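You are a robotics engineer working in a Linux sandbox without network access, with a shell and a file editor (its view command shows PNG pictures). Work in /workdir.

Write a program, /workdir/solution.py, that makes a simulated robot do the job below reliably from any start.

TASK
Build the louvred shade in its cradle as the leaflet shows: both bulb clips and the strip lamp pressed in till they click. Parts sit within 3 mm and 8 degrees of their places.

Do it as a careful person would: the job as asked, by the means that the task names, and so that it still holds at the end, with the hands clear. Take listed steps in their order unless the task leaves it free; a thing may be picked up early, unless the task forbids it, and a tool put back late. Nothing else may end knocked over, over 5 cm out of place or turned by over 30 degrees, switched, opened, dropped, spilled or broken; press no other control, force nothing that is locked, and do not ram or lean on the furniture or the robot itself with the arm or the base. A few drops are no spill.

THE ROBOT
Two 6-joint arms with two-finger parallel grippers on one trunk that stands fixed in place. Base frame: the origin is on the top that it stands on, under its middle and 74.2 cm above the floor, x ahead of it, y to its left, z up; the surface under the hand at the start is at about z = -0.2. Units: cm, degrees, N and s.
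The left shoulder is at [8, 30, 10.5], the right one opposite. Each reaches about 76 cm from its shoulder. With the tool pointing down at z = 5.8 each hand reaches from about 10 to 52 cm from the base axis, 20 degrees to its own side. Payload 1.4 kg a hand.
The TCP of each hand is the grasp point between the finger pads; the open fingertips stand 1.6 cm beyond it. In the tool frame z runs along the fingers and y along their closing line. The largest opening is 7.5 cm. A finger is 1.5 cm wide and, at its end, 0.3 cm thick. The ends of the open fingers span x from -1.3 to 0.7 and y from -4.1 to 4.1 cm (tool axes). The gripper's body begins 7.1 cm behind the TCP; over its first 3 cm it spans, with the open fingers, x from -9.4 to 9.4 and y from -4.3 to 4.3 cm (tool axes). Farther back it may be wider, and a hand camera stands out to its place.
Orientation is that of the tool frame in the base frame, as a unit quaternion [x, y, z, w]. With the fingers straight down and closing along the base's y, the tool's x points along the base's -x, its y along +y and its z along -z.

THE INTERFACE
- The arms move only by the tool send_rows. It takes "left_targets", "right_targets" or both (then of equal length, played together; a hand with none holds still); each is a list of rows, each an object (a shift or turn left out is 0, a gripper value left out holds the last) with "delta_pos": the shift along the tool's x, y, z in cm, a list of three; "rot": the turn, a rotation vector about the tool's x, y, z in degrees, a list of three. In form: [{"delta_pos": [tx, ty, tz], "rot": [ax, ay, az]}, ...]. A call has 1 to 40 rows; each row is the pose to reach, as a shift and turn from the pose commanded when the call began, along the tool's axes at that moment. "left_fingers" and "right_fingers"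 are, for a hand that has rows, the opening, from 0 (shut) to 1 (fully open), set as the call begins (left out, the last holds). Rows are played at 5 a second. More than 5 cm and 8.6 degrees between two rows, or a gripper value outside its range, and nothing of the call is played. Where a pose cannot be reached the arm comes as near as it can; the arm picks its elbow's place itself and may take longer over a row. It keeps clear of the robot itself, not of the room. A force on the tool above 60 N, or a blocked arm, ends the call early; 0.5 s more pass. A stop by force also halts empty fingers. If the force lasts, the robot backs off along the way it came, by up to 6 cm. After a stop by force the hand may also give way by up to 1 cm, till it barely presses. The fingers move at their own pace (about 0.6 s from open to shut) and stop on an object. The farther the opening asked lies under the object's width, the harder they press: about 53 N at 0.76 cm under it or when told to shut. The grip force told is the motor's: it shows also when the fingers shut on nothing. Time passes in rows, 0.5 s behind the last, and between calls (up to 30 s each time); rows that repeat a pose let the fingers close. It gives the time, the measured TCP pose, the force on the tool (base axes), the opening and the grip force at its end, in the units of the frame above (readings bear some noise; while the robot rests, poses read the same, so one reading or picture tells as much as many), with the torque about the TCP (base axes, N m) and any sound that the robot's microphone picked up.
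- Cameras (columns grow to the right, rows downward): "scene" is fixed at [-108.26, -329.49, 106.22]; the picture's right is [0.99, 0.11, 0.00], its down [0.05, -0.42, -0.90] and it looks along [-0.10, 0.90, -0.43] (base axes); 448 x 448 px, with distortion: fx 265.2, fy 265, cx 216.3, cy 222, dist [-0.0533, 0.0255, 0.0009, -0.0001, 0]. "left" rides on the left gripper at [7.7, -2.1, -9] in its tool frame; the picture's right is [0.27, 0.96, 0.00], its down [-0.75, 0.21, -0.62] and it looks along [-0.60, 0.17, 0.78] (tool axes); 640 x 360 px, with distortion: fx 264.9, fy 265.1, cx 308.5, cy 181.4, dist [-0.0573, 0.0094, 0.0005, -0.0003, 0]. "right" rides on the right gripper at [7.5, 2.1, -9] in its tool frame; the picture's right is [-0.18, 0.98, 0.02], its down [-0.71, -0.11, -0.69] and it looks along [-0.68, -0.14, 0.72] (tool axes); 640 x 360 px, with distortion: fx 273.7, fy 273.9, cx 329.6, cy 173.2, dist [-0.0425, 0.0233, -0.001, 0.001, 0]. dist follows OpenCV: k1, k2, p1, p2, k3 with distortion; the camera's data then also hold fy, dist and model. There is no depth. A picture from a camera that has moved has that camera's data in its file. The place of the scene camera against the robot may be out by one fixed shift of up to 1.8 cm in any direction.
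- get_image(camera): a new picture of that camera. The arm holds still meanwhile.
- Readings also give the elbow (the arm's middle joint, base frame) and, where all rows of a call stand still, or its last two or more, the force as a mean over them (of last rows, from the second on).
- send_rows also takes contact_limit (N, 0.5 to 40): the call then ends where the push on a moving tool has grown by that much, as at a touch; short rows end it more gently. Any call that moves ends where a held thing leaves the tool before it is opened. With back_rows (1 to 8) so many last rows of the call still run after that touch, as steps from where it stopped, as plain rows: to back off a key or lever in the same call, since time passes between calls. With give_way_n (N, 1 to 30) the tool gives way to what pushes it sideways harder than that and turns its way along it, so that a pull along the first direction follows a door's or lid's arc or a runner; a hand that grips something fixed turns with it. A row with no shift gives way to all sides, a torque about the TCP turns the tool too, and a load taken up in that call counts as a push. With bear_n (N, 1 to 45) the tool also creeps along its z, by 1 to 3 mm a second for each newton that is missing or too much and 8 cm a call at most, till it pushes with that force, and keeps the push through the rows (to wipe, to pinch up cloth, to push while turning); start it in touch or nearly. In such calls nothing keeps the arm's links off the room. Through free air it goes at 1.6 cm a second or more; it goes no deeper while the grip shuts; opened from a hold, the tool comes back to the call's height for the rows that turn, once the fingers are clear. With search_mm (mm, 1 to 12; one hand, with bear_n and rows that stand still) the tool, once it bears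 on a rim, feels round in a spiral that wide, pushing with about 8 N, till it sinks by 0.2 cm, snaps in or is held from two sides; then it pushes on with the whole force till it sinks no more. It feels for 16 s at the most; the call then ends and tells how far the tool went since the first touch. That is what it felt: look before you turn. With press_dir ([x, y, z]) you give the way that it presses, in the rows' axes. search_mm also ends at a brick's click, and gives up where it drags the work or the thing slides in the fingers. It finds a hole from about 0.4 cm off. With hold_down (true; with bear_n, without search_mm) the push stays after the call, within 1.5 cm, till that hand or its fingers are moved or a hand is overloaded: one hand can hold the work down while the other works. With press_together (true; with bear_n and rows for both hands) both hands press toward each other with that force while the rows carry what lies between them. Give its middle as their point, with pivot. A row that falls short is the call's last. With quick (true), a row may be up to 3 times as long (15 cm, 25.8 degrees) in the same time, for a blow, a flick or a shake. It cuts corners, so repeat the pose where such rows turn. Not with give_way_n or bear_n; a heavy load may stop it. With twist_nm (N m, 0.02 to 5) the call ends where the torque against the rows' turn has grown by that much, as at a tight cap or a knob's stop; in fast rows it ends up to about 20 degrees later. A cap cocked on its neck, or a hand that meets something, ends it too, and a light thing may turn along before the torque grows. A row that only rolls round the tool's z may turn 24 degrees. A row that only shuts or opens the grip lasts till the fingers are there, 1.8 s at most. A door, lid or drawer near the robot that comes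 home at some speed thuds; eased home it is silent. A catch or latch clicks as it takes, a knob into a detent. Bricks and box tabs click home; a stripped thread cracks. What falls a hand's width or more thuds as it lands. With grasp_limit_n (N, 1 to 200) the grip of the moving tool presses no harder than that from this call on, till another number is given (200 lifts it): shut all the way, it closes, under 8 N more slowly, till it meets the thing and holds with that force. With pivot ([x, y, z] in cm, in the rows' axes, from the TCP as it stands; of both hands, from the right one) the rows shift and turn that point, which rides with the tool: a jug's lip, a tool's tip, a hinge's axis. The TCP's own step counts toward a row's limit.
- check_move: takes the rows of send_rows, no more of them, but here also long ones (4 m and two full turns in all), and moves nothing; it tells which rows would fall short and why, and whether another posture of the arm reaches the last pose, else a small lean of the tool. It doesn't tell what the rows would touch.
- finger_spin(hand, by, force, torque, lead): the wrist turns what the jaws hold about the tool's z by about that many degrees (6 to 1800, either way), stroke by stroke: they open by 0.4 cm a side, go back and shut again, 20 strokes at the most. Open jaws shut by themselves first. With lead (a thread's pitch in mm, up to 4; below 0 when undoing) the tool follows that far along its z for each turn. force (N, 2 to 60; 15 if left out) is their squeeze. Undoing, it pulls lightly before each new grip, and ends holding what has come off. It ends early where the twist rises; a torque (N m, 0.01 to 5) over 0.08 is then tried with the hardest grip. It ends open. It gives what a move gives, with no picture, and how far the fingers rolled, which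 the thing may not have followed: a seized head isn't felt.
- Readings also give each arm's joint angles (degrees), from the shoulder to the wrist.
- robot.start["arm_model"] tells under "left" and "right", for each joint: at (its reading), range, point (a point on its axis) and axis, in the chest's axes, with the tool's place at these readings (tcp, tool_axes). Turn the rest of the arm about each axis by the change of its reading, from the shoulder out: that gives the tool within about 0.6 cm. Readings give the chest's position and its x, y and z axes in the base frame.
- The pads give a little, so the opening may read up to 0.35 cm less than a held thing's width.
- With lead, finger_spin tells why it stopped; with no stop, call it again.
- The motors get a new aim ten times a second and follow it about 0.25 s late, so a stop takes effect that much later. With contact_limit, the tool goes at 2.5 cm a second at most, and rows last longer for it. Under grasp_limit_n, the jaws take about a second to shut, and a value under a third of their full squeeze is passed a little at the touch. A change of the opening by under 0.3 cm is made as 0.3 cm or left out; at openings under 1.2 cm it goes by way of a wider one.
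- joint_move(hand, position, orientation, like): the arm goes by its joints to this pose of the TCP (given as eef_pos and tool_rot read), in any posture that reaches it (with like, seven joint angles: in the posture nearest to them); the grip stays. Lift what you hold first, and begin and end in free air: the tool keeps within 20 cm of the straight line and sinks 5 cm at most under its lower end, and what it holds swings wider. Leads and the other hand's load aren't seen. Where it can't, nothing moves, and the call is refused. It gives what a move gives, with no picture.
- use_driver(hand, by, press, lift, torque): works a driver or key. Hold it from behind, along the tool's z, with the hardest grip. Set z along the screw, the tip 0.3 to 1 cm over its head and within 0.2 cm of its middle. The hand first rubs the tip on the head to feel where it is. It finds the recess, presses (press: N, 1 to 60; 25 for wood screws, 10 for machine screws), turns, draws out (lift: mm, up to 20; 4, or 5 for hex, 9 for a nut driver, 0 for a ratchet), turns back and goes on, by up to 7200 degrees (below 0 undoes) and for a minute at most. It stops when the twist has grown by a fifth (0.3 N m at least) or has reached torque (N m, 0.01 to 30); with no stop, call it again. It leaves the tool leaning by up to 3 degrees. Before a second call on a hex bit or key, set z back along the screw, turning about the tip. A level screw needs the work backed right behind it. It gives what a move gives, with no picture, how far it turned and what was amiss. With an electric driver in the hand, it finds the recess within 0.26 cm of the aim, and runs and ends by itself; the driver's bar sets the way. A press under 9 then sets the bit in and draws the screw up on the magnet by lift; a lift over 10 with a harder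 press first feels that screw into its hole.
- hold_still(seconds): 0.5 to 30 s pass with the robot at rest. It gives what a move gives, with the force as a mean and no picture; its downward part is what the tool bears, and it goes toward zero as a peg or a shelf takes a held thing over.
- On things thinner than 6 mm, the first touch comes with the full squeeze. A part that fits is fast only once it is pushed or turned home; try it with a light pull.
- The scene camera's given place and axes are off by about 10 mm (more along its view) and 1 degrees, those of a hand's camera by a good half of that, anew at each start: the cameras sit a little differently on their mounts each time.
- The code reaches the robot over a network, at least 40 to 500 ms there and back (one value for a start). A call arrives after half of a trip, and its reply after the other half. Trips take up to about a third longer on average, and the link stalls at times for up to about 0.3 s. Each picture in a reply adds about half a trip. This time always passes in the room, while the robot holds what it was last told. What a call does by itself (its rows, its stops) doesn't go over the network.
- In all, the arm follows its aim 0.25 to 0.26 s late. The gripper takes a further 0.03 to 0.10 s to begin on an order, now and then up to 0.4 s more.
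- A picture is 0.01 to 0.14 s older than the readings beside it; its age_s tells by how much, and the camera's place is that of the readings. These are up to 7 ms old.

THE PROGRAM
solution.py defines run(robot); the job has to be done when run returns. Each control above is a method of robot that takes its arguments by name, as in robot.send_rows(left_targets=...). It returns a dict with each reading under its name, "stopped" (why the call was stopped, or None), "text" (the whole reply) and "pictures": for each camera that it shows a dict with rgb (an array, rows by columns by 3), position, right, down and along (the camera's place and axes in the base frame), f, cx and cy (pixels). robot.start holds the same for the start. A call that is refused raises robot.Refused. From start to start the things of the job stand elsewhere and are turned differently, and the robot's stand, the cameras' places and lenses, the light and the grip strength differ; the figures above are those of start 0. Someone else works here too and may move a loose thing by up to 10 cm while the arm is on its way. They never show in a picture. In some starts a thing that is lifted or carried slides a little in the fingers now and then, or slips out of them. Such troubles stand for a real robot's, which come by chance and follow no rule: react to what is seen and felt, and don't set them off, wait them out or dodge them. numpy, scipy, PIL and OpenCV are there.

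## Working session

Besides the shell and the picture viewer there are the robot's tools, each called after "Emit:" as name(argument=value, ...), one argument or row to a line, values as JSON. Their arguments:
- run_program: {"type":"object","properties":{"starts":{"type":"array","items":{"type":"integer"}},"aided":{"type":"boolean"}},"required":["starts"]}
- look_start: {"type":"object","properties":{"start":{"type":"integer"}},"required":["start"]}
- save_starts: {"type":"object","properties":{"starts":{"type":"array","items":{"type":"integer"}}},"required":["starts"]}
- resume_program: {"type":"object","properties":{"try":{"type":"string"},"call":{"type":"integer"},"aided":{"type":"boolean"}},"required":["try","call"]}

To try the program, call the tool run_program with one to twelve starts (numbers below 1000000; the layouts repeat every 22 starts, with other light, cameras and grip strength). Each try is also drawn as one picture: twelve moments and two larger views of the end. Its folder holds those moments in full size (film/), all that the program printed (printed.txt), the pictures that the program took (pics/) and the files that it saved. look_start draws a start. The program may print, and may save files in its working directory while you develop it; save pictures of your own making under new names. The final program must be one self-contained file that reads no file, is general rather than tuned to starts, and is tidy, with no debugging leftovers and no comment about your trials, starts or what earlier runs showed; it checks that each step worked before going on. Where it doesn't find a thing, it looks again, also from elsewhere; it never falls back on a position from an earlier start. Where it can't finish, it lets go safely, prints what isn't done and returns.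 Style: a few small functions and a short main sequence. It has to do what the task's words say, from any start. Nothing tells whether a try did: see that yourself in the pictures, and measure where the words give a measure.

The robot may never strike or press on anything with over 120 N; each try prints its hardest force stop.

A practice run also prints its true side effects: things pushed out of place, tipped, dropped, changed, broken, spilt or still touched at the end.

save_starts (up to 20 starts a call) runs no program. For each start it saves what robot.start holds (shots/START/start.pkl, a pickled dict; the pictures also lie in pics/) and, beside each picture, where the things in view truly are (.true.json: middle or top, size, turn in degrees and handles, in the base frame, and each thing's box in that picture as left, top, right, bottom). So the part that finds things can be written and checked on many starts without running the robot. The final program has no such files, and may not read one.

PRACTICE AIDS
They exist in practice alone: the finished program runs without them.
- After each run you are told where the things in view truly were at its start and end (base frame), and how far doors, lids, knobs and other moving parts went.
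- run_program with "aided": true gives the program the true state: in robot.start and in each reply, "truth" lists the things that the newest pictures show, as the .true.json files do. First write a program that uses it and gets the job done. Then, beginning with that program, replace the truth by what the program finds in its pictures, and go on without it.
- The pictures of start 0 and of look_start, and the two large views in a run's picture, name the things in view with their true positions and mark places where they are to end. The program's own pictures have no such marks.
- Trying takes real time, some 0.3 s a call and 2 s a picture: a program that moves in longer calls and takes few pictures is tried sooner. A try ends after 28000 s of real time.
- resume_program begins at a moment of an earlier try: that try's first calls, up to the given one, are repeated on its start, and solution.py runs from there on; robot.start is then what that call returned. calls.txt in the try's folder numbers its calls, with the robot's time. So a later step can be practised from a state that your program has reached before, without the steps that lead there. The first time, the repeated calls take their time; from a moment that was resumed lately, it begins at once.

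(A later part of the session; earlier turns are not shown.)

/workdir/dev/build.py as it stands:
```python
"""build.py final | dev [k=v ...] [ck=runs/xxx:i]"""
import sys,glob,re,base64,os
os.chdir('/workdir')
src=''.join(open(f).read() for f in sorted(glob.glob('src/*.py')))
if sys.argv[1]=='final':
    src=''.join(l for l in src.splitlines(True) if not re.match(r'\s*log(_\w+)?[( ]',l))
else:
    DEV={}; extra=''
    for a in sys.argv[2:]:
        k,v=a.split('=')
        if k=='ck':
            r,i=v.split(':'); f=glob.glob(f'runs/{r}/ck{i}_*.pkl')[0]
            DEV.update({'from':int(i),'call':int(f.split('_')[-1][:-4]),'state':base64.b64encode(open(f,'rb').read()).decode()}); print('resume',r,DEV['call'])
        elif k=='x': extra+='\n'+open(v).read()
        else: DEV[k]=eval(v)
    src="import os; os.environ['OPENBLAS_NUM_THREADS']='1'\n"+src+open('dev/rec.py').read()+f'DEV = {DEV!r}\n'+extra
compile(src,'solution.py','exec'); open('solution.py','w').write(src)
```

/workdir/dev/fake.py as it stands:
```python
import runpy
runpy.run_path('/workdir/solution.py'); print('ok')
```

```bash
cd /workdir && python dev/build.py final && awk 'length>120' solution.py | wc -l && python dev/fake.py; wc solution.py; sed -n 1,480p solution.py
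```

```text
0
ok
  2115  13466 106977 solution.py
"""Builds the louvred lampshade: trough, reflector, two clips, lamp, two cheeks, six louvres.

The arms calibrate themselves from overlapping hand-camera pictures. Solid models of the parts are
fitted to the edges in the pictures, and one filter keeps arms, cameras and parts consistent.
Units: cm, degrees, N.
"""
import collections
import contextlib
import functools
import itertools
import re

import cv2
import numpy as np
from scipy.optimize import linear_sum_assignment
from scipy.spatial import ConvexHull
from scipy.spatial.transform import Rotation


class Trouble(Exception):
    """A step did not work."""


# ---------------------------------------------------------------- poses

def pose(p=(0, 0, 0), R=None):
    T = np.eye(4)
    T[:3, 3] = p
    if R is not None:
        T[:3, :3] = R
    return T


def shift(x=0., y=0., z=0.):
    return pose((x, y, z))


def twist(v):
    """The pose made of the shift v[:3] and the rotation vector v[3:]."""
    return pose(v[:3], cv2.Rodrigues(np.radians(v[3:]))[0])


def untwist(T):
    return np.r_[T[:3, 3], Rotation.from_matrix(T[:3, :3]).as_rotvec(degrees=True)]


def turn(axis, angle):
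    i, j = {'x': (1, 2), 'y': (2, 0), 'z': (0, 1)}[axis]
    c, s = np.cos(np.radians(angle)), np.sin(np.radians(angle))
    T = np.eye(4)
    T[i, i], T[i, j], T[j, i], T[j, j] = c, -s, s, c
    return T


def inv(T):
    return pose(-T[:3, :3].T @ T[:3, 3], T[:3, :3].T)


def apply(T, points):
    return points @ T[:3, :3].T + T[:3, 3]


def apply_each(poses, points):
    return points @ poses[:, :3, :3].swapaxes(1, 2) + poses[:, None, :3, 3]


def scaled(T, scale):
    return pose(T[:3, 3] * scale, T[:3, :3])


def norm(v):
    return np.sqrt(np.sum(np.square(v), -1))


def unit(v):
    return v / (norm(v)[..., None] + 1e-12)


def cross(a, b):
    return a[..., [1, 2, 0]] * b[..., [2, 0, 1]] - a[..., [2, 0, 1]] * b[..., [1, 2, 0]]


# ---------------------------------------------------------------- solid models

def hull(vertices):
    """Face planes of a convex solid, and its edges as (start, end, normal, normal)."""
    h = ConvexHull(vertices)
    planes = h.equations[np.unique(h.equations.round(4) + 0., axis=0, return_index=True)[1]]
    edges = []
    for i, k in itertools.product(range(len(h.simplices)), range(3)):
        j = h.neighbors[i, k]
        if i < j and h.equations[i, :3] @ h.equations[j, :3] < 0.995:
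            a, b = np.delete(h.simplices[i], k)
            edges.append((h.points[a], h.points[b], h.equations[i, :3], h.equations[j, :3]))
    return planes, edges


def along(a, b, step):
    n = max(1, round(norm(b - a) / step))
    return a + (b - a) * ((np.arange(n) + 0.5) / n)[:, None]


class Shape:
    """A union of convex solids, with points strung along the edges that a camera can see.

    rings are flat outlines on upward faces; plain solids hide and obstruct but show no edges.
    """

    def __init__(self, solids, rings=(), plain=(), step=0.15):
        self.solids = [np.array(s, float) for s in (*solids, *plain)]
        hulls = [hull(s) for s in self.solids]
        self.planes = np.vstack([p for p, _ in hulls]).astype(np.float32)
        self.first = np.cumsum([0] + [len(p) for p, _ in hulls[:-1]])
        self.corners = np.vstack(self.solids)
        self.low, self.high = self.corners.min(0), self.corners.max(0)
        self.middle, self.radius, self.step = (self.low + self.high) / 2, norm(self.high - self.low) / 2, step
        self.bounds, self.axis = box(*zip(self.low, self.high)), np.eye(3)[np.argmax(self.high - self.low)]
        rows, skin = [np.zeros((0, 12))], [self.corners]
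        for i, (_, edges) in enumerate(hulls):
            for a, b, n1, n2 in edges:
                skin.append(along(a, b, max(0.6, norm(b - a) / 35)))
                if i < len(solids):
                    p = along(a, b, step)
                    p = p[np.delete(self.distances(p), i, 1).min(1, initial=1) > 0.02]
                    rows.append(np.c_[p, np.tile(np.r_[unit(b - a), n1, n2], (len(p), 1))])
        for ring in rings:
            tangent = unit(np.roll(ring, 1, 0) - np.roll(ring, -1, 0))
            rows.append(np.c_[ring, tangent, np.tile([0, 0, 1, 0, 0, 0], (len(ring), 1))])
        self.points, self.tangents, self.n1, self.n2 = np.split(np.vstack(rows), 4, 1)
        self.sharp = np.sum(self.n1 * self.n2, 1) < 0.6
        skin = np.vstack(skin)
        self.skin = skin[np.unique(np.round(skin / 0.4), axis=0, return_index=True)[1]]

    def heights(self, points):
        return points.astype(np.float32) @ self.planes[:, :3].T + self.planes[:, 3]

    def distances(self, points):
        """How far each point lies outside each solid (negative: inside)."""
        return np.maximum.reduceat(self.heights(points), self.first, axis=1)

    def clearance(self, points, reach):
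        near = points[np.all((points > self.low - reach) & (points < self.high + reach), 1)]
        return min(reach, self.distances(near).min()) if len(near) else reach

    def beyond(self, clouds):
        """For each cloud of points, a distance that it keeps at the least."""
        return np.maximum.reduceat(self.heights(clouds).min(1), self.first, axis=1).min(1)

    def hides(self, eye, points, margin):
        """Which of the points lie behind the shape, grown by margin, as seen from eye."""
        ends = (np.array([self.low - 0.2, self.high + 0.2]) - eye)[:, None] / (points - eye + 1e-9)
        hit = np.maximum(ends.min(0).max(1), 0) < np.minimum(ends.max(0).min(1), 1)
        if hit.any():
            a, b = self.heights(eye[None]) - margin, self.heights(points[hit]) - margin
            t = a / (a - b + np.float32(1e-12))
            enter = np.maximum.reduceat(np.where(a >= b, t, 0), self.first, axis=1)
            leave = np.minimum.reduceat(np.where(a < b, t, 1), self.first, axis=1)
            hit[hit] = (enter < leave).any(1)
        return hit

    def facing(self, eye):
        """Indices of the edge points on outlines and on sharp edges turned towards eye."""
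        f1, f2 = (np.sum((eye - self.points) * n, 1) > 0 for n in (self.n1, self.n2))
        return np.nonzero((f1 != f2) | (f1 & self.sharp))[0]


def apart(a, poses, b, reach):
    """Distances, up to reach, of shape a at each of the poses from shape b."""
    gaps, middles = np.full(len(poses), float(reach)), apply_each(poses, a.middle[None])[:, 0]
    near = np.nonzero(norm(middles - np.clip(middles, b.low, b.high)) < 1.1 * a.radius + reach)[0]
    if len(near):
        for i in near[b.beyond(apply_each(poses[near], a.bounds)) < reach]:
            gaps[i] = min(b.clearance(apply(poses[i], a.skin), reach),
                          a.clearance(apply(np.linalg.inv(poses[i]), b.skin), reach))
    return gaps


def box(xs, ys, zs):
    return np.array(list(itertools.product(xs, ys, zs)), float)


def slab(xs, outline):
    """An outline in the y-z plane, extruded along x."""
    return np.array([(x, y, z) for x in xs for y, z in outline], float)


def circle(x, y, z, r, n=12):
    a = np.arange(n) * 2 * np.pi / n
    return np.c_[x + r * np.cos(a), y + r * np.sin(a), np.full(n, z)]


def column(x, y, r, height):
    return np.vstack([circle(x, y, z, r) for z in (-height, height)])


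def rod(*sections):
    """A round solid along x, from (x, radius) pairs."""
    return np.vstack([circle(0, 0, x, r, 20)[:, ::-1] for x, r in sections])


def mirrored(axes, *solids):
    signs = itertools.product(*[(1, -1) if a in axes else (1,) for a in 'xyz'])
    return [s * sign for sign in signs for s in solids]


def lying(shape, T):
    """The shape turned by T, with its middle over the origin and its lowest point on the table."""
    return shift(*-apply(T, shape.middle)[:2], -apply(T, shape.corners)[:, 2].min()) @ T


# ---------------------------------------------------------------- the kit at scale 1, and the robot's body

PIN_X, CHEEK_X, LOUVRE_XS = 11.0, 13.11, (-8, -4.8, -1.6, 1.6, 4.8, 8)
RIM, SLOT_FLOOR, PIN_TOP = 5.58, 4.37, 1.52


def trough_shape():
    """A floor with two pins, two bends, and two walls whose rims are slotted for the plates."""
    arc = [(np.sin(a), np.cos(a)) for a in np.radians(np.arange(0, 91, 18))]
    bend = [slab((-14, 14), [(1.85 + r * s, 2.35 - r * c) for s, c in pair for r in (2.35, 2.05)])
            for pair in zip(arc, arc[1:])]
    wall = (3.9, 4.2)
    teeth = [box(xs, wall, (SLOT_FLOOR, RIM))
             for xs in ((-1.435, 1.435), (1.765, 4.635), (4.965, 7.835), (8.165, 12.645), (13.575, 14))]
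    pin = np.vstack([circle(PIN_X, 0, z, r) for z, r in ((0.3, 0.29), (1.2, 0.29), (PIN_TOP, 0.17))])
    return Shape([box((-14, 14), (-1.85, 1.85), (0, 0.3)), *mirrored('xy', *teeth[1:]), *mirrored('x', pin),
                  *mirrored('y', *bend, box((-14, 14), wall, (2.35, SLOT_FLOOR)), teeth[0])])


def cradle_shape():
    """A board with four posts and two end stops."""
    post = slab((7.42, 9.59), [(4.31, 1.03), (5.59, 1.03), (5.59, 4.47), (4.59, 4.47), (4.31, 3.93)])
    stop = slab((-2.38, 2.38), [(14.12, 1.03), (15.2, 1.03), (15.2, 3.07), (14.4, 3.07), (14.12, 2.52)])
    return Shape([box((-15.2, 15.2), (-5.59, 5.59), (0, 1.03)), *mirrored('xy', post),
                  *mirrored('x', stop[:, [1, 0, 2]])],
                 [circle(x, y, 1.03, 0.315) for x in (-12.52, 0, 12.52) for y in (-4.6, 4.6)])


def plate(thickness, *halves):
    """An upright plate made of the given half outlines and their mirror images."""
    return Shape([np.vstack(mirrored('y', slab((-thickness / 2, thickness / 2), half))) for half in halves])


def finger_shape(direction):
    cuts = [box(xs, ys, [z]) * [1, direction, 1] for z, xs, ys in (
        (1.35, (-0.58, 0.59), (-0.05, 0.28)), (-1.27, (-2.98, 0.6), (0.09, 0.75)),
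        (-4.95, (-6.35, 0.6), (0.3, 2.29)), (-5, (-8.8, 0.6), (0.4, 2.3)), (-7.1, (-9.2, 0.6), (0.4, 2.5)))]
    return Shape([np.vstack(cuts[:2]), np.vstack(cuts[1:3])], plain=[np.vstack(cuts[2:])])


def pinches(point, axis, width, depth, tilts, cost=0):
    """Grips that close along an axis of a part, with the fingertips reaching depth beyond the point."""
    upright = {'x': turn('z', 90), 'y': np.eye(4), 'z': turn('z', 90) @ turn('x', 90)}[axis]
    return [Grip(pose(point) @ upright @ turn('y', 180 + tilt) @ turn('z', flip) @ shift(z=depth - FINGER_TIP),
                 width, cost + (abs(tilt) if len(tilts) < 12 else 0) / 3) for tilt in tilts for flip in (0, 180)]


def plate_grips(thickness, height, aside):
    """Grips by the faces, for fitting a plate, and by the edges, aside from the middle, for one that lies flat."""
    faces = [g for y in (0, -1.5, 1.5) for g in pinches((0, y, height - 1), 'x', thickness, 1, LEANING, 14 * abs(y))]
    edges = [g for y in (-aside, aside) for g in pinches((0, y, height / 2), 'z', height, thickness / 3, LEANING)]
    return faces + [g._replace(pose=turn('z', yaw) @ g.pose, cost=3 * g.cost) for g in edges for yaw in (0, 180)]


Grip = collections.namedtuple('Grip', 'pose width cost')


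class Kind:
    """A sort of thing: its shape and colour, how it may lie, how it is gripped, and turns that leave it the same."""

    def __init__(self, name, shape, warmth=(), lightness=(0, 9), rests=(), grips=(), rolls=(0,)):
        self.name, self.shape, self.warmth, self.lightness, self.grips = name, shape, warmth, lightness, grips
        self.rests = [lying(shape, T) for T in (np.eye(4), *rests)]
        self.twins = [turn('z', yaw) @ turn('x', roll) for yaw in (0, 180) for roll in rolls]


FINGER_TIP = 1.4
LEANING, ALL_ROUND = range(-40, 41, 10), range(-180, 180, 10)
ON_A_FACE = turn('y', 90), turn('y', -90)
NEUTRAL, WARM = (-0.09, 0.1), (0.05, 1)

TROUGH = Kind('trough', trough_shape(), WARM,
              grips=[g for y in (-4.05, 4.05) for g in pinches((0, y, RIM - 1), 'y', 0.3, 1.4, LEANING)])
REFLECTOR = Kind('reflector', Shape(
    [box((-12.4, 12.4), (-1.6, 1.6), (0, 0.1)),
     *mirrored('y', slab((-9.5, 9.5), [(1.6, 0), (2.49, 1.26), (2.39, 1.32), (1.53, 0.1)]))],
    mirrored('x', circle(PIN_X, 0, 0.1, 0.35))), NEUTRAL, (1.2, 9),
    grips=[g._replace(cost=g.cost + 3 * abs(x * np.sign(g.pose[0, 0]) - 6))
           for x in (-6, 0, 6) for g in pinches((x, 0, 1.26), 'y', 4.98, 0.5, LEANING)]
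    + [g._replace(pose=turn('z', yaw) @ shift(0, 2.44, 1.29) @ turn('x', -35) @ g.pose)
       for yaw in (0, 180) for g in pinches((0, 0, 0), 'y', 0.1, 1, LEANING, 70)])
CLIP = Kind('clip', Shape(
    [box((-0.88, 0.88), (-1.38, 1.38), (0, 1.32)), *mirrored('y', box((-0.88, 0.88), (0.7, 1.38), (1.32, 2.87)))],
    step=0.1), NEUTRAL, (0.1, 2.2), [turn('y', 90), turn('x', 90), turn('x', 180)],
    pinches((0, 0, 1.6), 'y', 2.76, 0.45, ALL_ROUND, 5) + pinches((0, 0, 1.6), 'y', 2.76, 0.7, (-10, 0, 10))
    + pinches((0, 0, 0.8), 'x', 1.76, 0.45, ALL_ROUND, 25)
    + [g for y in (-0.9, 0.9) for g in pinches((0, y, 1.43), 'z', 2.87, 0.45, ALL_ROUND, 30)])
LAMP = Kind('lamp', Shape([rod((-9.8, 0.8), (-9.43, 1.25), (9.43, 1.25), (9.8, 0.8)),
                           *mirrored('x', rod((9.8, 0.6), (11.57, 0.6)))]), NEUTRAL, (1.2, 9),
            [turn('y', 4), turn('y', 8)],
            [Grip(turn('x', roll) @ g.pose, g.width, g.cost + abs(roll) / 8) for roll in LEANING
             for x in (-3.5, 0, 3.5) for g in pinches((x, 0, 0), 'y', 2.5, 0.85 - abs(roll) / 90, LEANING, 7 * abs(x))],
            range(-50, 51, 10))
LAMP.rests.append(shift(z=2))
CHEEK = Kind('cheek', plate(0.78, [(4.68, 4.02), (4.68, 5.92), (4.05, 6.55)],
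                            [(1.87, 0), (2.82, 0.25), (3.52, 0.95), (3.77, 1.9), (3.77, 4.02)]), WARM,
             rests=ON_A_FACE, grips=plate_grips(0.78, 6.55, 1.6))
LOUVRE = Kind('louvre', plate(0.2, [(4.68, 0.42), (4.68, 2.58), (4.4, 2.86)], [(3.63, 0), (3.83, 0.42)]), WARM,
              rests=ON_A_FACE, grips=plate_grips(0.2, 2.86, 2.5))
CRADLE = Kind('cradle', cradle_shape(), WARM)
RACK = Kind('rack', Shape([box((-12, 12), (-4, 4), (0, 0.4)), *mirrored('y', box((-12, 12), (2.5, 3.5), (0.4, 1.6)))]))
RACK_SLOTS = {CHEEK: (-10.5, 10.5), LOUVRE: (-7.5, -4.5, -1.5, 1.5, 4.5, 7.5)}
FULL_RACK = Kind('rack', Shape(RACK.shape.solids + [solid + [x, 0, 0.41] for kind, xs in RACK_SLOTS.items()
                                                    for x in xs for solid in kind.shape.solids]), WARM)
PACKET = Kind('packet', Shape([box((-5, 5), (-2.4, 2.4), (0, 2.8))]), (-1, -0.13), rests=[turn('x', 90), turn('y', 90)])
# Things to keep off: the row of easels before the back wall, a side wall, the mast with the arms' feet, a parked arm.
EASEL = Kind('easel', Shape([], plain=[box((-90, 90), (19, 60), (0, 90))] + [
    slab(xs, [(0.3, 0), (19, 26), (60, 0)]) for xs in ((-90, -44), (-23.5, 23.5), (44, 90))]))
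WALL = Kind('wall', Shape([], plain=[box((0, 40), (-90, 90), (0, 90))]))
FEET = Kind('feet', Shape([], plain=[
    column(-1.75, 0, 7.3, 10), column(-1.75, 0, 6.3, 70),
    *mirrored('y', box((1.5, 11), (18.5, 41.5), (0, 2)), column(6, 30, 6, 16))]))
IDLE_ARM = Shape([], plain=[box((-16, 28), (-7.5, 7.5), (0, 45))])
HAND = {1: finger_shape(1), -1: finger_shape(-1),
        0: Shape([], plain=[box((-9.4, 0.6), (-5, 5), (-8.8, -6.3)), box((-8.5, -1.5), (-3, 3), (-20, -8.8))])}
WRIST_MOTOR = Shape([], plain=[box((-9.7, 3.5), (-3.5, 3.5), (-3.5, 10.8))])
LOWER_ARM = Shape([], plain=[box((-3, 3), (-3, 3), (-3, 25))])
CAMERA = Shape([], plain=[box((-1.4, 1.4), (-1.4, 1.4), (-2.4, 0.6))])


# ---------------------------------------------------------------- kinematics

UPPER_ARM, FOREARM, WRIST, CRANK = 26.4, 25.224, 7.4, 13.76
TOOL = np.array([4.4, 0, 16.63])
LINKS = [((0, 0, 0), 'z', 0), ((2, 0, 0), 'y', 0), ((0, 0, UPPER_ARM), 'y', -CRANK),
         ((0, 0, FOREARM), 'y', CRANK), ((0, 0, WRIST), 'x', 0), ((0, 0, 0), 'z', 0)]
MASSES = np.array([0, 1.4, 1.0, 0.45, 0.4, 0.7])
MASS_CENTRES = np.array([0, 13, 12, 6, 1, 7.])
LOWEST = np.array([-148, -88, 24, -88, -88, -118.])
HIGHEST = np.array([148, 118, 175, 88, 88, 118.])
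LEANS = np.radians([0, 1, 2, 3, 4, 6, 8, 11, 15, 30])
STIFFNESS = np.radians([80, 80, 80, 10, 10, 10])    # N m per degree


class Chain:
    """The joints of one arm, with the same sense of turning for both arms."""

    def __init__(self, side):
        self.side = side
        self.sign = 1 if side == 'right' else -1
        self.base = np.array([6, -30 * self.sign, 10.5])

    def links(self, q):
        """The pose of each link."""
        frames, T = [], pose(self.base)
        for (offset, axis, bias), angle in zip(LINKS, q):
            step = turn(axis, angle + bias)
            step[:3, 3] = offset
            T = T @ step
            frames.append(T)
        return np.array(frames)

    def tool(self, q):
        return self.links(q)[-1] @ pose(TOOL)

    def screws(self, q, about=np.zeros(3)):
        """Per joint, the shift of the point `about` and the turn that one degree gives (6 x 6)."""
        frames = self.links(q)
        axes = frames[range(6), :3, ['xyz'.index(axis) for _, axis, _ in LINKS]]
        return np.c_[np.radians(cross(axes, about - frames[:, :3, 3])), axes].T

    def weight(self, q):
        """The torque of the arm's own weight on each joint (N m)."""
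        frames = self.links(q)
        force = np.outer(MASSES, [0, 0, -9.81])
        centre = frames[:, :3, 3] + frames[:, :3, 2] * MASS_CENTRES[:, None]
        wrench = np.cumsum(np.c_[np.degrees(force), cross(centre, force)][::-1], 0)[::-1]
        return np.sum(wrench * self.screws(q).T, 1) / 100

    def solve(self, T, error):
        """Joint angles for tool poses (... x 4 x 4), and by how much the tool has to lean outwards to get there."""
        R, tip = T[..., :3, :3], T[..., :3, 3] - self.base
        wrist = tip - R @ TOOL
        heading = np.arctan2(wrist[..., 1:2], wrist[..., :1])
        c, s = np.cos(heading), np.sin(heading)
        ahead, aside = c * R[..., 0, :] + s * R[..., 1, :], c * R[..., 1, :] - s * R[..., 0, :]
        pitch = np.arctan2(ahead[..., 2:], R[..., 2, 2:]) % (2 * np.pi)
        tip, wrist = (p[..., 2:] + 1j * (c * p[..., :1] + s * p[..., 1:2] - 2) for p in (tip, wrist))
        reach = tip + (wrist - WRIST * np.exp(1j * pitch) - tip) * np.exp(-1j * LEANS)
        elbow = np.arccos(np.clip((abs(reach) ** 2 - UPPER_ARM ** 2 - FOREARM ** 2) / (2 * UPPER_ARM * FOREARM), -1, 1))
        shoulder = np.angle(reach / (UPPER_ARM + FOREARM * np.exp(1j * elbow)))
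        q = [heading, shoulder, elbow, pitch - LEANS - shoulder - elbow, -np.arcsin(np.clip(aside[..., 2:], -1, 1)),
             np.arctan2(aside[..., :1], aside[..., 1:2])]
        q = np.degrees(np.stack(np.broadcast_arrays(*q), -1)) + [0, 0, CRANK, -CRANK, 0, 0]
        first = np.argmax((q[..., 2] > LOWEST[2] + error[2]) & (q[..., 3] < HIGHEST[3] + error[3]) | (LEANS > 0.5), -1)
        return np.take_along_axis(q, first[..., None, None], -2)[..., 0, :], np.degrees(LEANS[first])

    def read(self, reply):
        """Joint angles from a reply, sharpened by its finer reading of the tool's position."""
        j = reply[self.side + '_joint angles']
        q = np.array([self.sign * j[0], j[1], j[3], j[4], self.sign * (j[5] - 90), self.sign * j[6]])
        p = self.tool(q)[:3, 3]
        J = np.radians(self.screws(q, p)[:3])
        return q + J.T @ np.linalg.solve(J @ J.T + 0.03 * np.eye(3), reply[self.side + '_eef_pos'] - p)


# ---------------------------------------------------------------- pictures

OPPONENT = np.float32([[0.33, 0.34, 0.33], [0.9, -0.9, 0], [0.35, 0.35, -0.7]])


def sample(image, uv):
    uv = uv.astype(np.float32)
    out = cv2.remap(image, uv.reshape(len(uv), -1, 2), None, cv2.INTER_LINEAR)
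    return out.reshape(uv.shape[:-1] + image.shape[2:])


class View:
    """One picture of a hand camera, with the state of both arms when it was taken."""

    def __init__(self, side, picture, postures, white=1):
        self.side, self.postures = side, postures
        self.rgb = np.asarray(picture['rgb'], np.uint8)
        self.grey = white * np.percentile(self.rgb[::4, ::4].mean(2), 50)
        brightest = cv2.dilate(cv2.blur(self.rgb, (3, 3)), np.ones((11, 11))).mean(2)
        self.light = np.uint8(np.clip(250 * brightest / np.mean(self.grey) - 50, 5, 100))
        self.focal = np.array([picture['f'], picture.get('fy', picture['f'])])
        self.centre = np.array([picture['cx'], picture['cy']])
        self.lens = np.array(picture.get('dist', [0] * 5), float)
        self.size = np.array(self.rgb.shape[1::-1])
        self.wobble, self.edges = np.zeros(12), None
        self.grain = np.percentile(norm(cv2.Sobel(self.colour(), -1, 1, 0)[::3, ::3] / 8), 40) + 5

    @functools.lru_cache(8)
    def colour(self):
        """The picture, smoothed, as lightness and two colour contrasts."""
        return np.int16(cv2.GaussianBlur(cv2.transform(np.float32(self.rgb), 32 * OPPONENT), (0, 0), 0.7))

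    def lighting(self, uv):
        """How well pixels are lit: 1, but less in deep shadow."""
        return sample(self.light, uv) / 100

    def pixels(self, points):
        """Where points, given in the camera's axes, show in the picture."""
        xy = np.clip(points[..., :2] / np.maximum(points[..., 2:], 0.01), -1.8, 1.8)
        k1, k2, p1, p2, _ = self.lens
        r2 = np.minimum(np.sum(xy * xy, -1, keepdims=True), 3)
        bend = 1 + k1 * r2 + k2 * r2 * r2 + 2 * (xy @ [p2, p1])[..., None]
        return (xy * bend + r2 * [p2, p1]) * self.focal + self.centre

    def shows(self, points):
        uv = self.pixels(points)
        return (points[..., 2] > 2) & np.all((uv > 3) & (uv < self.size - 4), -1)

    def rays(self, uv):
        xy = cv2.undistortPoints(((uv - self.centre) / self.focal)[:, None], np.eye(3), self.lens)
        return unit(np.c_[xy[:, 0], np.ones(len(uv))])

    def edges_near(self, uv, normal, reach):
        """Offsets (px) and clearness (0 to 1) of the picture's edges along each point's normal."""
        tangent = normal[:, ::-1] * [1, -1]
        steps = np.arange(-reach - 2, reach + 3)
        grid = (uv[:, None, None] + steps[:, None, None] * normal[:, None, None]
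                + np.array([-1.5, 0, 1.5])[:, None] * tangent[:, None, None])
        before, on, after = np.moveaxis(sample(self.colour(), grid).astype(np.float32), 2, 0)
        profile = before + on + after
        across, lengthwise = norm(profile[:, 2:] - profile[:, :-2]) / 6, norm(after - before)[:, 2:-2] / 3
        left, mid, right = across[:, :-2], across[:, 1:-1], across[:, 2:]
        strength = np.maximum(mid - 1.3 * lengthwise, 0) * ((mid > left) & (mid >= right))
        offset = steps[2:-2] + np.clip(0.5 * (right - left) / (2 * mid - left - right + 1e-6), -0.5, 0.5)
        clear = strength ** 2 / (strength ** 2 + (3 * self.grain) ** 2)
        best = np.argsort(-clear, 1)[:, :2 + reach // 2]
        return np.take_along_axis(offset, best, 1), np.take_along_axis(clear, best, 1)


# ---------------------------------------------------------------- the estimate of arms and things

SIDES = ('left', 'right')
# Errors of an arm: joint offsets, sag per N m, gear play, shift of its base, camera mount, finger gap.
OFFSET, SAG, PLAY, BASE, MOUNT, GAP = (slice(*s) for s in ((0, 6), (6, 12), (12, 18), (18, 21), (21, 27), (27, 28)))
```

```bash
cd /workdir && sed -n 480,1000p solution.py
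```

```text
OFFSET, SAG, PLAY, BASE, MOUNT, GAP = (slice(*s) for s in ((0, 6), (6, 12), (12, 18), (18, 21), (21, 27), (27, 28)))
ARM_MEAN = np.r_[[0] * 6, [0.04] * 3, [0.25] * 3, [0.13] * 6, [0] * 9, -0.12]
ARM_SPREAD = np.r_[[1.5] * 3, [3] * 3, [0.03] * 3, [0.15] * 3, [0.08] * 6, [0.2] * 3, 0.5, 0.5, 1, [0.5] * 3, 0.03]
WOBBLE = np.tile([0.04, 0.04, 0.04, 0.08, 0.08, 0.08], 2)    # joint error of a single picture
FINE, COARSE = (4, 2, 1.2), (12, 7, 4, 2, 1.2)    # how far (px) an edge may be off, in each round of a fit


def spin_matrix(T):
    """How shifts and turns (degrees) along the axes of T move a body, about the origin (6 x 6)."""
    R = T[:3, :3]
    return np.block([[R, np.radians(cross(T[:3, 3], R.T).T)], [np.zeros((3, 3)), np.radians(R)]])


class Body:
    """A thing whose pose is kept relative to its parent: another body, a hand's side, or None."""

    def __init__(self, kind, index):
        self.kind, self.shape, self.index = kind, kind and kind.shape, index
        self.parent = self.home = self.size = None


class Jaw:
    """A finger, or with no direction the body of the gripper."""

    def __init__(self, side, direction, shape):
        self.side, self.direction, self.shape, self.size = side, direction, shape, 1


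class World:
    """Mean and covariance of the arms' errors, the kit's scale and the poses of the bodies.

    Poses are in the table's frame, on which the robot's stand sits a little high or askew.
    """

    def __init__(self):
        self.chains = {side: Chain(side) for side in SIDES}
        self.mounts, self.postures, self.known, self.bodies = {}, {}, {}, []
        self.x = np.r_[1, ARM_MEAN, ARM_MEAN]
        self.P = np.diag(np.r_[0.05, ARM_SPREAD, ARM_SPREAD] ** 2)
        self.errors = {side: 1 + len(ARM_MEAN) * i + np.arange(len(ARM_MEAN)) for i, side in enumerate(SIDES)}
        self.jaws = {side: [Jaw(side, d, shape) for d, shape in HAND.items()] for side in SIDES}
        self.stand = self.add(None)
        self.put(self.stand, None, shift(z=0.4), [0.001, 0.001, 0.6, 0.5, 0.5, 0.001])

    def add(self, kind):
        self.bodies.append(Body(kind, len(self.x) + np.arange(6)))
        self.x = np.pad(self.x, (0, 6))
        self.P = np.pad(self.P, (0, 6))
        self.P[-6:, -6:] = np.eye(6)
        self.known = {}
        return self.bodies[-1]

    def put(self, body, parent, T, spread, frame=None):
        """Takes the body to be at T, riding on parent, give or take spread."""
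        body.parent, body.home = parent, inv(self.pose(parent)) @ T
        self.x[body.index], self.known = 0, {}
        self.P[body.index, :] = self.P[:, body.index] = 0
        self.loosen(body, spread, frame)

    def move(self, body, T):
        body.home, self.known = body.home @ T, {}

    def loosen(self, body, spread, frame=None):
        """Adds doubt about a body's pose: shifts and turns along the frame, by default a level one at its middle."""
        frame = pose(self.middle(body)) if frame is None else frame
        root = np.linalg.solve(spin_matrix(self.pose(body)), spin_matrix(frame)) * spread
        self.P[np.ix_(body.index, body.index)] += root @ root.T

    def ground(self, body):
        """Corrects the whole estimate by the knowledge that the body stands on the table."""
        i = body.index[2]
        gain = self.P[i] / (self.P[i, i] + 0.01 ** 2)
        self.x, self.known = self.x - gain * self.pose(body)[2, 3], {}
        self.P = self.P - np.outer(gain, self.P[i])

    def middle(self, body):
        return apply(self.pose(body), body.shape.middle * self.size(body) if body.shape else np.zeros(3))

    def save(self):
        return self.x.copy(), self.P.copy(), [(b.parent, b.home, b.size) for b in self.bodies]

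    def restore(self, saved):
        self.x, self.P, self.known = saved[0].copy(), saved[1].copy(), {}
        for body, state in zip(self.bodies, saved[2]):
            body.parent, body.home, body.size = state

    def note(self, postures):
        self.postures, self.known = postures, {}

    @property
    def scale(self):
        return self.x[0]

    def size(self, thing):
        return thing.size or self.scale

    def sized_pose(self, thing):
        return self.pose(thing) * np.r_[[self.size(thing)] * 3, 1]

    def located(self):
        return [b for b in self.bodies if b.shape and b.home is not None]

    def solids(self):
        return self.located() + sum(self.jaws.values(), [])

    def misreading(self, side, load):
        """True joint angles minus their readings."""
        e = self.x[self.errors[side]]
        return e[OFFSET] + e[SAG] * load + e[PLAY] * np.tanh(load / 0.2)

    def base(self, side):
        return self.pose(self.stand) @ pose(self.x[self.errors[side][BASE]])

    def mount(self, side):
        return self.mounts[side] @ twist(self.x[self.errors[side][MOUNT]])

    def pose(self, thing, view=None):
        """Pose of a body, a jaw, a side's tool or a view's camera: now, or when the view was taken."""
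        return self.linearised(thing, view)[0]

    def linearised(self, thing, view):
        """Pose of a thing, and its motion per unit of the state and of the view's wobble."""
        if (thing, view) not in self.known:
            self.known[thing, view] = self.derive(thing, view)
        T, J = self.known[thing, view]
        return T, J.copy()

    def derive(self, thing, view):
        if thing is None:
            return np.eye(4), np.zeros((6, len(self.x) + 12))
        if thing in SIDES:
            return self.derive_tool(thing, view)
        if isinstance(thing, Body):
            T, J = self.linearised(thing.parent, view)
            T = T @ thing.home @ pose(self.x[thing.index[:3]])
            J[:, thing.index] = spin_matrix(T)
            return T @ twist(self.x[thing.index] * [0, 0, 0, 1, 1, 1]), J
        if isinstance(thing, View):
            T, J = self.linearised(thing.side, thing)
            T = T @ self.mount(thing.side)
            J[:, self.errors[thing.side][MOUNT]] = spin_matrix(T)
            return T, J
        T, J = self.linearised(thing.side, view)
        i = self.errors[thing.side][GAP][0]
        J[:3, i] = T[:3, 1] * thing.direction / 2
        return T @ shift(y=thing.direction * ((view or self).postures[thing.side][2] + self.x[i]) / 2), J

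    def derive_tool(self, side, view):
        q, load, _ = (view or self).postures[side]
        index, own = self.errors[side], 6 * SIDES.index(side) + np.arange(6)
        q = q + self.misreading(side, load) + (view.wobble[own] if view else 0)
        base, J = self.base(side), self.linearised(self.stand, None)[1]
        S = spin_matrix(base) @ self.chains[side].screws(q)
        J[:, index[OFFSET]] = J[:, len(self.x) + own] = S
        J[:, index[SAG]], J[:, index[PLAY]], J[:3, index[BASE]] = S * load, S * np.tanh(load / 0.2), base[:3, :3]
        return base @ self.chains[side].tool(q), J

    def in_sight(self, view, points, own=None, solids=None):
        """Which of the points are in the picture and not hidden."""
        C = self.pose(view)
        seen = view.shows(apply(inv(C), points))
        for thing in self.solids() if solids is None else solids:
            if seen.any():
                back, size = inv(self.pose(thing, view)), self.size(thing)
                margin = 0.06 if isinstance(thing, Jaw) and thing is not own else -0.02
                seen[seen] = ~thing.shape.hides(apply(back, C[:3, 3]) / size, apply(back, points[seen]) / size, margin)
        return seen

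    def adjust(self, views, measure, blurs):
        """Moves the estimate to agree with the views. measure(blur) gives the evidence for one round."""
        n, prior, certainty = len(self.x), self.x.copy(), np.linalg.inv(self.P)
        columns = {v: np.r_[:n, n + 12 * i:n + 12 * i + 12] for i, v in enumerate(views)}
        for blur in blurs:
            evidence = measure(blur)
            for fade in (1, 0.8, 0.6):
                H = np.diag(np.r_[np.zeros(n), np.tile(WOBBLE ** -2, len(views))])
                H[:n, :n] = certainty
                g = H @ np.concatenate([prior - self.x] + [-v.wobble for v in views])
                for item in evidence:
                    rows, misses, motions = item.equations(self, blur * fade)
                    A = np.zeros((rows.shape[1], len(H)))
                    for view, motion in motions:
                        A[:, columns[view]] += motion
                    used = np.nonzero(A.any(0))[0]
                    A = A[:, used]
                    H[np.ix_(used, used)] += A.T @ (rows.T @ rows) @ A
                    g[used] += A.T @ (rows.T @ misses)
                step = np.linalg.solve(H, g)
                self.x, self.known = self.x + step[:n], {}
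                for view in views:
                    view.wobble = view.wobble + step[columns[view][n:]]
        self.P = np.linalg.inv(H)[:n, :n]

    def fit(self, views, things, blurs=FINE):
        def measure(blur):
            outlines = [Outline(self, v, t, int(2.5 * blur) + 1) for v in views for t in things]
            return [o for o in outlines if len(o.points) > 5]
        self.adjust(views, measure, blurs)

    def adopt(self, view):
        """Makes the joint errors found in a fresh view those of the arm."""
        own, index = 6 * SIDES.index(view.side) + np.arange(6), self.errors[view.side][OFFSET]
        self.x[index] += view.wobble[own]
        self.P[index, index] += WOBBLE[own] ** 2
        view.wobble, self.known = np.zeros(12), {}

    def supports(self, views, thing):
        """How well the pictures bear out all the thing's edges and those of either end (0 by chance, 1 at best)."""
        outlines = [Outline(self, view, thing, 6) for view in views]
        weights = np.hstack([o.light * [np.ones_like(o.end), o.end < 0, o.end > 0] for o in outlines])
        return weights @ np.concatenate([o.marks() for o in outlines]) / (weights.sum(1) + [10, 5, 5])

    def support(self, views, thing):
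        return self.supports(views, thing)[0]


class Outline:
    """Evidence: the visible edge points of a thing in one view, and the picture's edges near them."""

    def __init__(self, world, view, thing, reach):
        self.view, self.thing = view, thing
        shape, size = thing.shape, world.size(thing)
        T = world.pose(thing, view)
        M = inv(world.pose(view)) @ T
        i = shape.facing(inv(M)[:3, 3] / size)
        uv = view.pixels(apply(M, shape.points[i] * size))
        run = view.pixels(apply(M, (shape.points[i] + shape.tangents[i] * shape.step) * size)) - uv
        keep = np.diff(np.cumsum(np.minimum(norm(run) / 3, 1)).astype(int), prepend=0) > 0
        keep[keep] = world.in_sight(view, apply(T, shape.points[i[keep]] * size), thing)
        self.points, self.uv, self.normal = shape.points[i[keep]], uv[keep], unit(run[keep])[:, ::-1] * [1, -1]
        crosswise = abs(shape.tangents[i[keep]] @ shape.axis) < 0.7
        self.end = np.sign((self.points - shape.middle) @ shape.axis) * crosswise
        self.offset, self.clear, self.light = np.zeros((0, 1)), np.zeros((0, 1)), np.zeros(0)
        if keep.any():
            self.offset, self.clear = view.edges_near(self.uv, self.normal, reach)
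            self.light = view.lighting(self.uv)

    def marks(self):
        hit = np.max(self.clear * np.exp(-0.5 * self.offset ** 2), 1)
        return hit - 0.2 * (self.clear.sum(1) - hit)

    def equations(self, world, blur):
        (C, camera_motion), (T, motion) = world.linearised(self.view, None), world.linearised(self.thing, self.view)
        arm = self.points @ T[:3, :3].T
        points = arm * world.size(self.thing) + T[:3, 3]
        local = apply(inv(C), points)
        miss = self.offset - np.sum((self.view.pixels(local) - self.uv) * self.normal, 1)[:, None]
        odds = self.clear * np.exp(-0.5 * (miss / blur) ** 2)
        total = odds.sum(1) + 1e-9
        trust = total / (total + 0.25)
        weight = np.sqrt(trust / (1.5 + trust.sum() / 100)) / max(0.6 * blur, 0.6)
        slope = self.normal * self.view.focal / local[:, 2:]
        slope = np.c_[slope, -np.sum(slope * local[:, :2], 1) / local[:, 2]] @ C[:3, :3].T
        rows = np.c_[slope, cross(points, slope), np.sum(slope * arm, 1)]
        growth = np.eye(1, motion.shape[1]) * (self.thing.size is None)
        return (rows * weight[:, None], np.sum(odds * miss, 1) / total * weight,
                [(self.view, np.vstack([motion - camera_motion, growth]))])


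class Overlap:
    """Evidence: rays of two views that point at the same spots, and so have to meet."""

    def __init__(self, views, rays):
        self.views, self.rays = views, rays

    def equations(self, world, blur):
        (A, motion_a), (B, motion_b) = (world.linearised(v, None) for v in self.views)
        a, b, t = self.rays[0] @ A[:3, :3].T, self.rays[1] @ B[:3, :3].T, A[:3, 3] - B[:3, 3]
        per_pixel = np.hypot(norm(cross(a, t)), norm(cross(b, t))) / self.views[0].focal[0]
        n = cross(a, b)
        miss = n @ t / per_pixel
        n -= np.outer(n @ t, t) / (t @ t)
        weight = 1 / (1 + (miss / blur) ** 2) / max(blur, 0.6)
        rows = np.c_[n, cross(a, cross(b, t)) + cross(A[:3, 3], n)] * (weight / per_pixel)[:, None]
        return rows, -miss * weight, list(zip(self.views, (motion_a, -motion_b)))


# ---------------------------------------------------------------- driving the soft joints

# Why joints trail their aims: the friction and the bias of each (degrees), friction per unit of torque,
# the share of the arm's weight that the motors misjudge, and the load in the hand (N).
LAG_MEAN = np.r_[0.4, 0.25, 0.3, 0.7, 0.68, 0.8, [0] * 6, 0.195, -0.045, 0]
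LAG_SPREAD = np.r_[[0.12] * 6, [0.1] * 6, 0.04, 0.03, 0]
LAG_DRIFT = np.r_[[0.01] * 6, [0.025] * 6, 0, 0, 0]
FULL_GAP = 7.5
PARK = (-10, -25, 120, 78, 0, 0)


def approach(T, distance=4.):
    """The tool pose, above and behind T in the plane between the pads, from which the hand looks and goes in."""
    return T @ shift(T[2, 0] * distance / 2, 0, (T[2, 2] - 1) * distance / 2)


def rigid(position, axes):
    return pose(position, Rotation.from_matrix(np.transpose(axes)).as_matrix())


class Arm:
    """Moves one arm through true joint angles, aiming ahead by what friction, load and misreading take."""

    def __init__(self, robot, world, side):
        self.robot, self.world, self.side, self.chain = robot, world, side, world.chains[side]
        self.aim = self.chain.read(robot.start)
        self.lag, self.lag_doubt = LAG_MEAN.copy(), np.diag(LAG_SPREAD ** 2)
        self.white, self.clicks, self.other, self.model, self.rest = 1, 0, None, None, self.mirror(PARK)
        self.snags, self.barred = [], []    # tool poses where things went wrong, and aims that the robot declined
        self.post = None
        self.take_in(robot.start)
        picture = robot.start['pictures'][side]
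        camera = rigid(picture['position'], [picture[axis] for axis in ('right', 'down', 'along')])
        world.mounts[side] = inv(self.chain.tool(self.aim)) @ camera

    def take_in(self, reply):
        """Notes the readings and sounds of a reply."""
        self.reply, self.reading, self.gap = reply, self.chain.read(reply), reply[self.side + '_finger_gap']
        if reply.get('stopped'):
            self.aim = self.reading
        self.squeeze = reply[self.side + '_grip_force']
        self.torque = self.chain.weight(self.reading) - STIFFNESS * (self.aim - self.reading)
        self.clicks += len(re.findall('snap|click', ' '.join(re.findall('heard:.*', reply['text']))))
        self.world.note({**self.world.postures, self.side: (self.reading, self.torque, self.gap)})

    @property
    def q(self):
        return self.reading + self.world.misreading(self.side, self.torque)

    @property
    def tool(self):
        return self.world.pose(self.side)

    @property
    def held(self):
        return next((body for body in self.world.bodies if body.parent == self.side), None)

    @contextlib.contextmanager
    def waiting(self, q, gap):
        """While this lasts, the arm is not parked but stands in the other's way, with these joint angles."""
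        self.post = [q], gap
        try:
            yield
        finally:
            self.post = None

    def mirror(self, q):
        """The right arm's joint angles q, for this arm."""
        return np.array(q, float) * [self.chain.sign, 1, 1, 1, self.chain.sign, self.chain.sign]

    def solve(self, T):
        """Joint angles for tool poses, and the degrees that they keep off the limits; below 0 where the tool leans."""
        error = self.world.misreading(self.side, 0)
        q, lean = self.chain.solve(inv(self.world.base(self.side)) @ T, error)
        room = np.minimum(q - error - LOWEST, HIGHEST + error - q).min(-1)
        barred = np.any([room < -1] + [abs(q - error - aim).max(-1) < 7 for aim in self.barred], 0)
        return q, np.where(barred, -99, np.where(lean > 0, -lean, np.maximum(room, 0)))

    def trailing(self, q, way, push=0):
        """How far each joint (rows) trails its aim per unit of each cause, when it slides in the sense `way`."""
        weight = self.chain.weight(q)
        lever = np.degrees(self.chain.screws(q, self.chain.tool(q)[:3, 3])[2]) / 100
        torques = np.c_[way * abs(weight + (push - self.lag[-1]) * lever), weight, lever]
        return np.c_[np.diag(way), np.eye(6), torques / STIFFNESS[:, None]]

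    def aim_for(self, q, way, push=0):
        """What to command so that the joints slide to q in the sense `way`, bearing down with push (N)."""
        causes = self.trailing(q, way, push)
        lead = causes @ self.lag - causes[:, -1] * push
        aim = q - self.world.misreading(self.side, STIFFNESS * (causes[:, -2] - lead)) + lead
        return np.clip(aim, LOWEST - 1.5, HIGHEST + 1.5)

    def learn(self, way):
        """Improves the causes of the lag from where the joints have come to rest."""
        causes = self.trailing(self.q, way)
        miss = self.aim - self.reading - causes @ self.lag
        noise = np.where(abs(way) == 1, 0.12 ** 2 + miss ** 2 / 4, 1e6)
        gain = np.linalg.solve(causes @ self.lag_doubt @ causes.T + np.diag(noise), causes @ self.lag_doubt).T
        self.lag = self.lag + gain @ miss
        self.lag_doubt = self.lag_doubt - gain @ causes @ self.lag_doubt + np.diag(LAG_DRIFT ** 2)

    def expect_load(self, newtons):
        self.lag[-1], self.lag_doubt[-1], self.lag_doubt[:, -1] = newtons, 0, 0
        self.lag_doubt[-1, -1] = newtons

    def follow(self, path, push=0, gap=None, free=True):
        """Passes through the joint angles of path, eases to a halt and bears down with push."""
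        path, way, aims = [self.q, *path], np.zeros(6), []
        while abs(path[-1] - path[-2]).max() > 1.5:
            step = path[-1] - path[-2]
            path.insert(-1, path[-1] - step * min(0.35, 7 / abs(step).max()))
        for last, q in zip(path, path[1:]):
            way = np.clip(way + (q - last) / 0.06, -1, 1)
            aims += [self.aim_for(at, way) for at in ([q] if aims else [last, q])]
        self.play(aims + [self.aim_for(q, way, push)] * 2, gap)
        if free:
            self.learn(way)

    def glide(self, *poses, **how):
        """Moves the tool along straight lines through the poses, slowing down towards each."""
        line = [self.tool]
        for T in poses:
            start, move = line[-1], untwist(inv(line[-1]) @ T)
            shares = np.sin(np.linspace(0, np.pi / 2, int(norm(move[:3]) + norm(move[3:]) / 5) + 3)[1:])
            line += [start @ twist(move * share) for share in shares]
        path, room = self.solve(np.array(line[1:]))
        if room[-1] < -20:
            raise Trouble('the place is out of reach')
        self.follow(path, **how)

    def nudge(self, step):
        """Turns some joints a little and slackens them again. Friction keeps the others exactly where they are."""
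        way = np.sign(step)
        slack = self.aim_for(self.q, way) - self.aim_for(self.q, 0 * way) - 0.1 * way
        self.play([self.aim + slack + share * step for share in (0, 0.5, 0.8, 1, 1, 1)] + [self.aim + step])

    def relax(self):
        self.follow([self.q], free=False)

    def grip(self, gap):
        self.play([self.aim] * 4, gap)

    def release(self, by):
        """Opens the fingers by that much and draws them back. Where they spread against walls, they ease off first."""
        self.expect_load(0)
        wide = min(self.gap + by, FULL_GAP - 0.1)
        for _ in range(4):
            with contextlib.suppress(Trouble):
                self.relax()
                self.grip(wide)
                if self.gap < wide - 0.12:
                    self.grip(self.gap - 0.3)
            if self.squeeze < 1:
                break
            with contextlib.suppress(Trouble):
                self.glide(shift(z=0.25) @ self.tool, free=False)
        self.back_off()

    def back_off(self):
        away = approach(self.tool)
        for _ in range(3):
            with contextlib.suppress(Trouble):
                return self.glide(away, free=False)

    def play(self, aims, gap=None):
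        """Sends the aims as rows. It is trouble if the robot stops the call."""
        steps = [self.aim]
        for aim in aims:
            count = int(np.abs(aim - steps[-1]).max() / 7) + 1
            while not self.fits_rows(np.linspace(steps[-1], aim, count + 1)):
                count += 1 + count // 4
            steps += list(np.linspace(steps[-1], aim, count + 1)[1:])
        fingers = {} if gap is None else {self.side + '_fingers': float(np.clip(gap / FULL_GAP, 0, 1))}
        for i in range(1, len(steps), 40):
            back = inv(self.chain.tool(self.aim))
            moves = [untwist(back @ self.chain.tool(q)).tolist() for q in steps[i:i + 40]]
            rows = [{'delta_pos': move[:3], 'rot': move[3:]} for move in moves]
            reply = self.robot.send_rows(**{self.side + '_targets': rows}, **fingers)
            self.aim = steps[i:i + 40][-1]
            self.take_in(reply)
            if reply['stopped']:
                self.other.take_in(reply)
                raise Trouble(reply['stopped'])
            if 'out of reach' in reply['text']:
                self.settle()
                if abs(self.aim - steps[-1]).max() > 3:
                    self.barred.append(steps[-1])
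                    raise Trouble('the arm fell short')

    def fits_rows(self, aims):
        poses = [self.chain.tool(q) for q in aims]
        moves = [inv(a) @ b for a, b in zip(poses, poses[1:])]
        return all(norm(T[:3, 3]) < 4.5 and np.trace(T) > 2 + 2 * np.cos(np.radians(8.2)) for T in moves)

    def settle(self):
        """Rows are relative to the last command, so this gives the arm a known one: where it stands.

        Too close to the robot's body that is refused, and the hand has to move up and away first.
        """
        for ahead in range(4):
            self.aim = np.clip(self.reading, LOWEST, HIGHEST)
            T = self.chain.tool(self.aim)
            with contextlib.suppress(self.robot.Refused):
                return self.take_in(self.robot.joint_move(
                    hand=self.side, position=T[:3, 3].tolist(), like=self.reply[self.side + '_joint angles'],
                    orientation=Rotation.from_matrix(T[:3, :3]).as_quat().tolist()))
            rows = [{'delta_pos': ([ahead, 0, 2.5] @ T[:3, :3]).tolist()}] * 3
            self.take_in(self.robot.send_rows(**{self.side + '_targets': rows}))

    def look(self):
        picture = self.robot.get_image(camera=self.side)['pictures'][self.side]
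        return View(self.side, picture, self.world.postures, self.white)


# ---------------------------------------------------------------- calibration from overlapping pictures

SLOPE = np.array([0, 1, -0.73])    # across the leaflet


def beside_hand(world, view, margin):
    """Mask of the pixels that stay margin pixels clear of the camera's own hand."""
    w, h = view.size // 8
    uv = np.mgrid[:h, :w][::-1].reshape(2, -1).T * 8 + 3.5
    points = apply(world.pose(view), 30 * view.rays(np.clip(uv, 6, view.size - 7)))
    seen = world.in_sight(view, points, solids=world.jaws[view.side]).reshape(h, w).astype(np.uint8)
    return cv2.erode(cv2.resize(seen, tuple(view.size)), np.ones((2 * margin + 1,) * 2))


def features(world, view):
    """Rays to the distinctive spots of a picture, and how each looks; or None."""
    grey = np.uint8(255 * (cv2.cvtColor(view.rgb, cv2.COLOR_RGB2GRAY) / 255) ** 0.6)
    sift = cv2.SIFT_create(800, contrastThreshold=0.012, edgeThreshold=8, enable_precise_upscale=True)
    keys, looks = sift.detectAndCompute(grey, beside_hand(world, view, 12))
    if len(keys) < 10:
        return None
    return view.rays(np.array([k.pt for k in keys])), np.sqrt(looks / looks.sum(1, keepdims=True))


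def match(world, views, found):
    """The overlap of two views, if enough of their features agree."""
    (a, looks_a), (b, looks_b) = found
    A, B = (world.pose(v) for v in views)
    baseline = A[:3, 3] - B[:3, 3]
    skew = cross(a @ A[:3, :3].T, baseline).astype(np.float32) @ (B[:3, :3] @ b.T).astype(np.float32)
```

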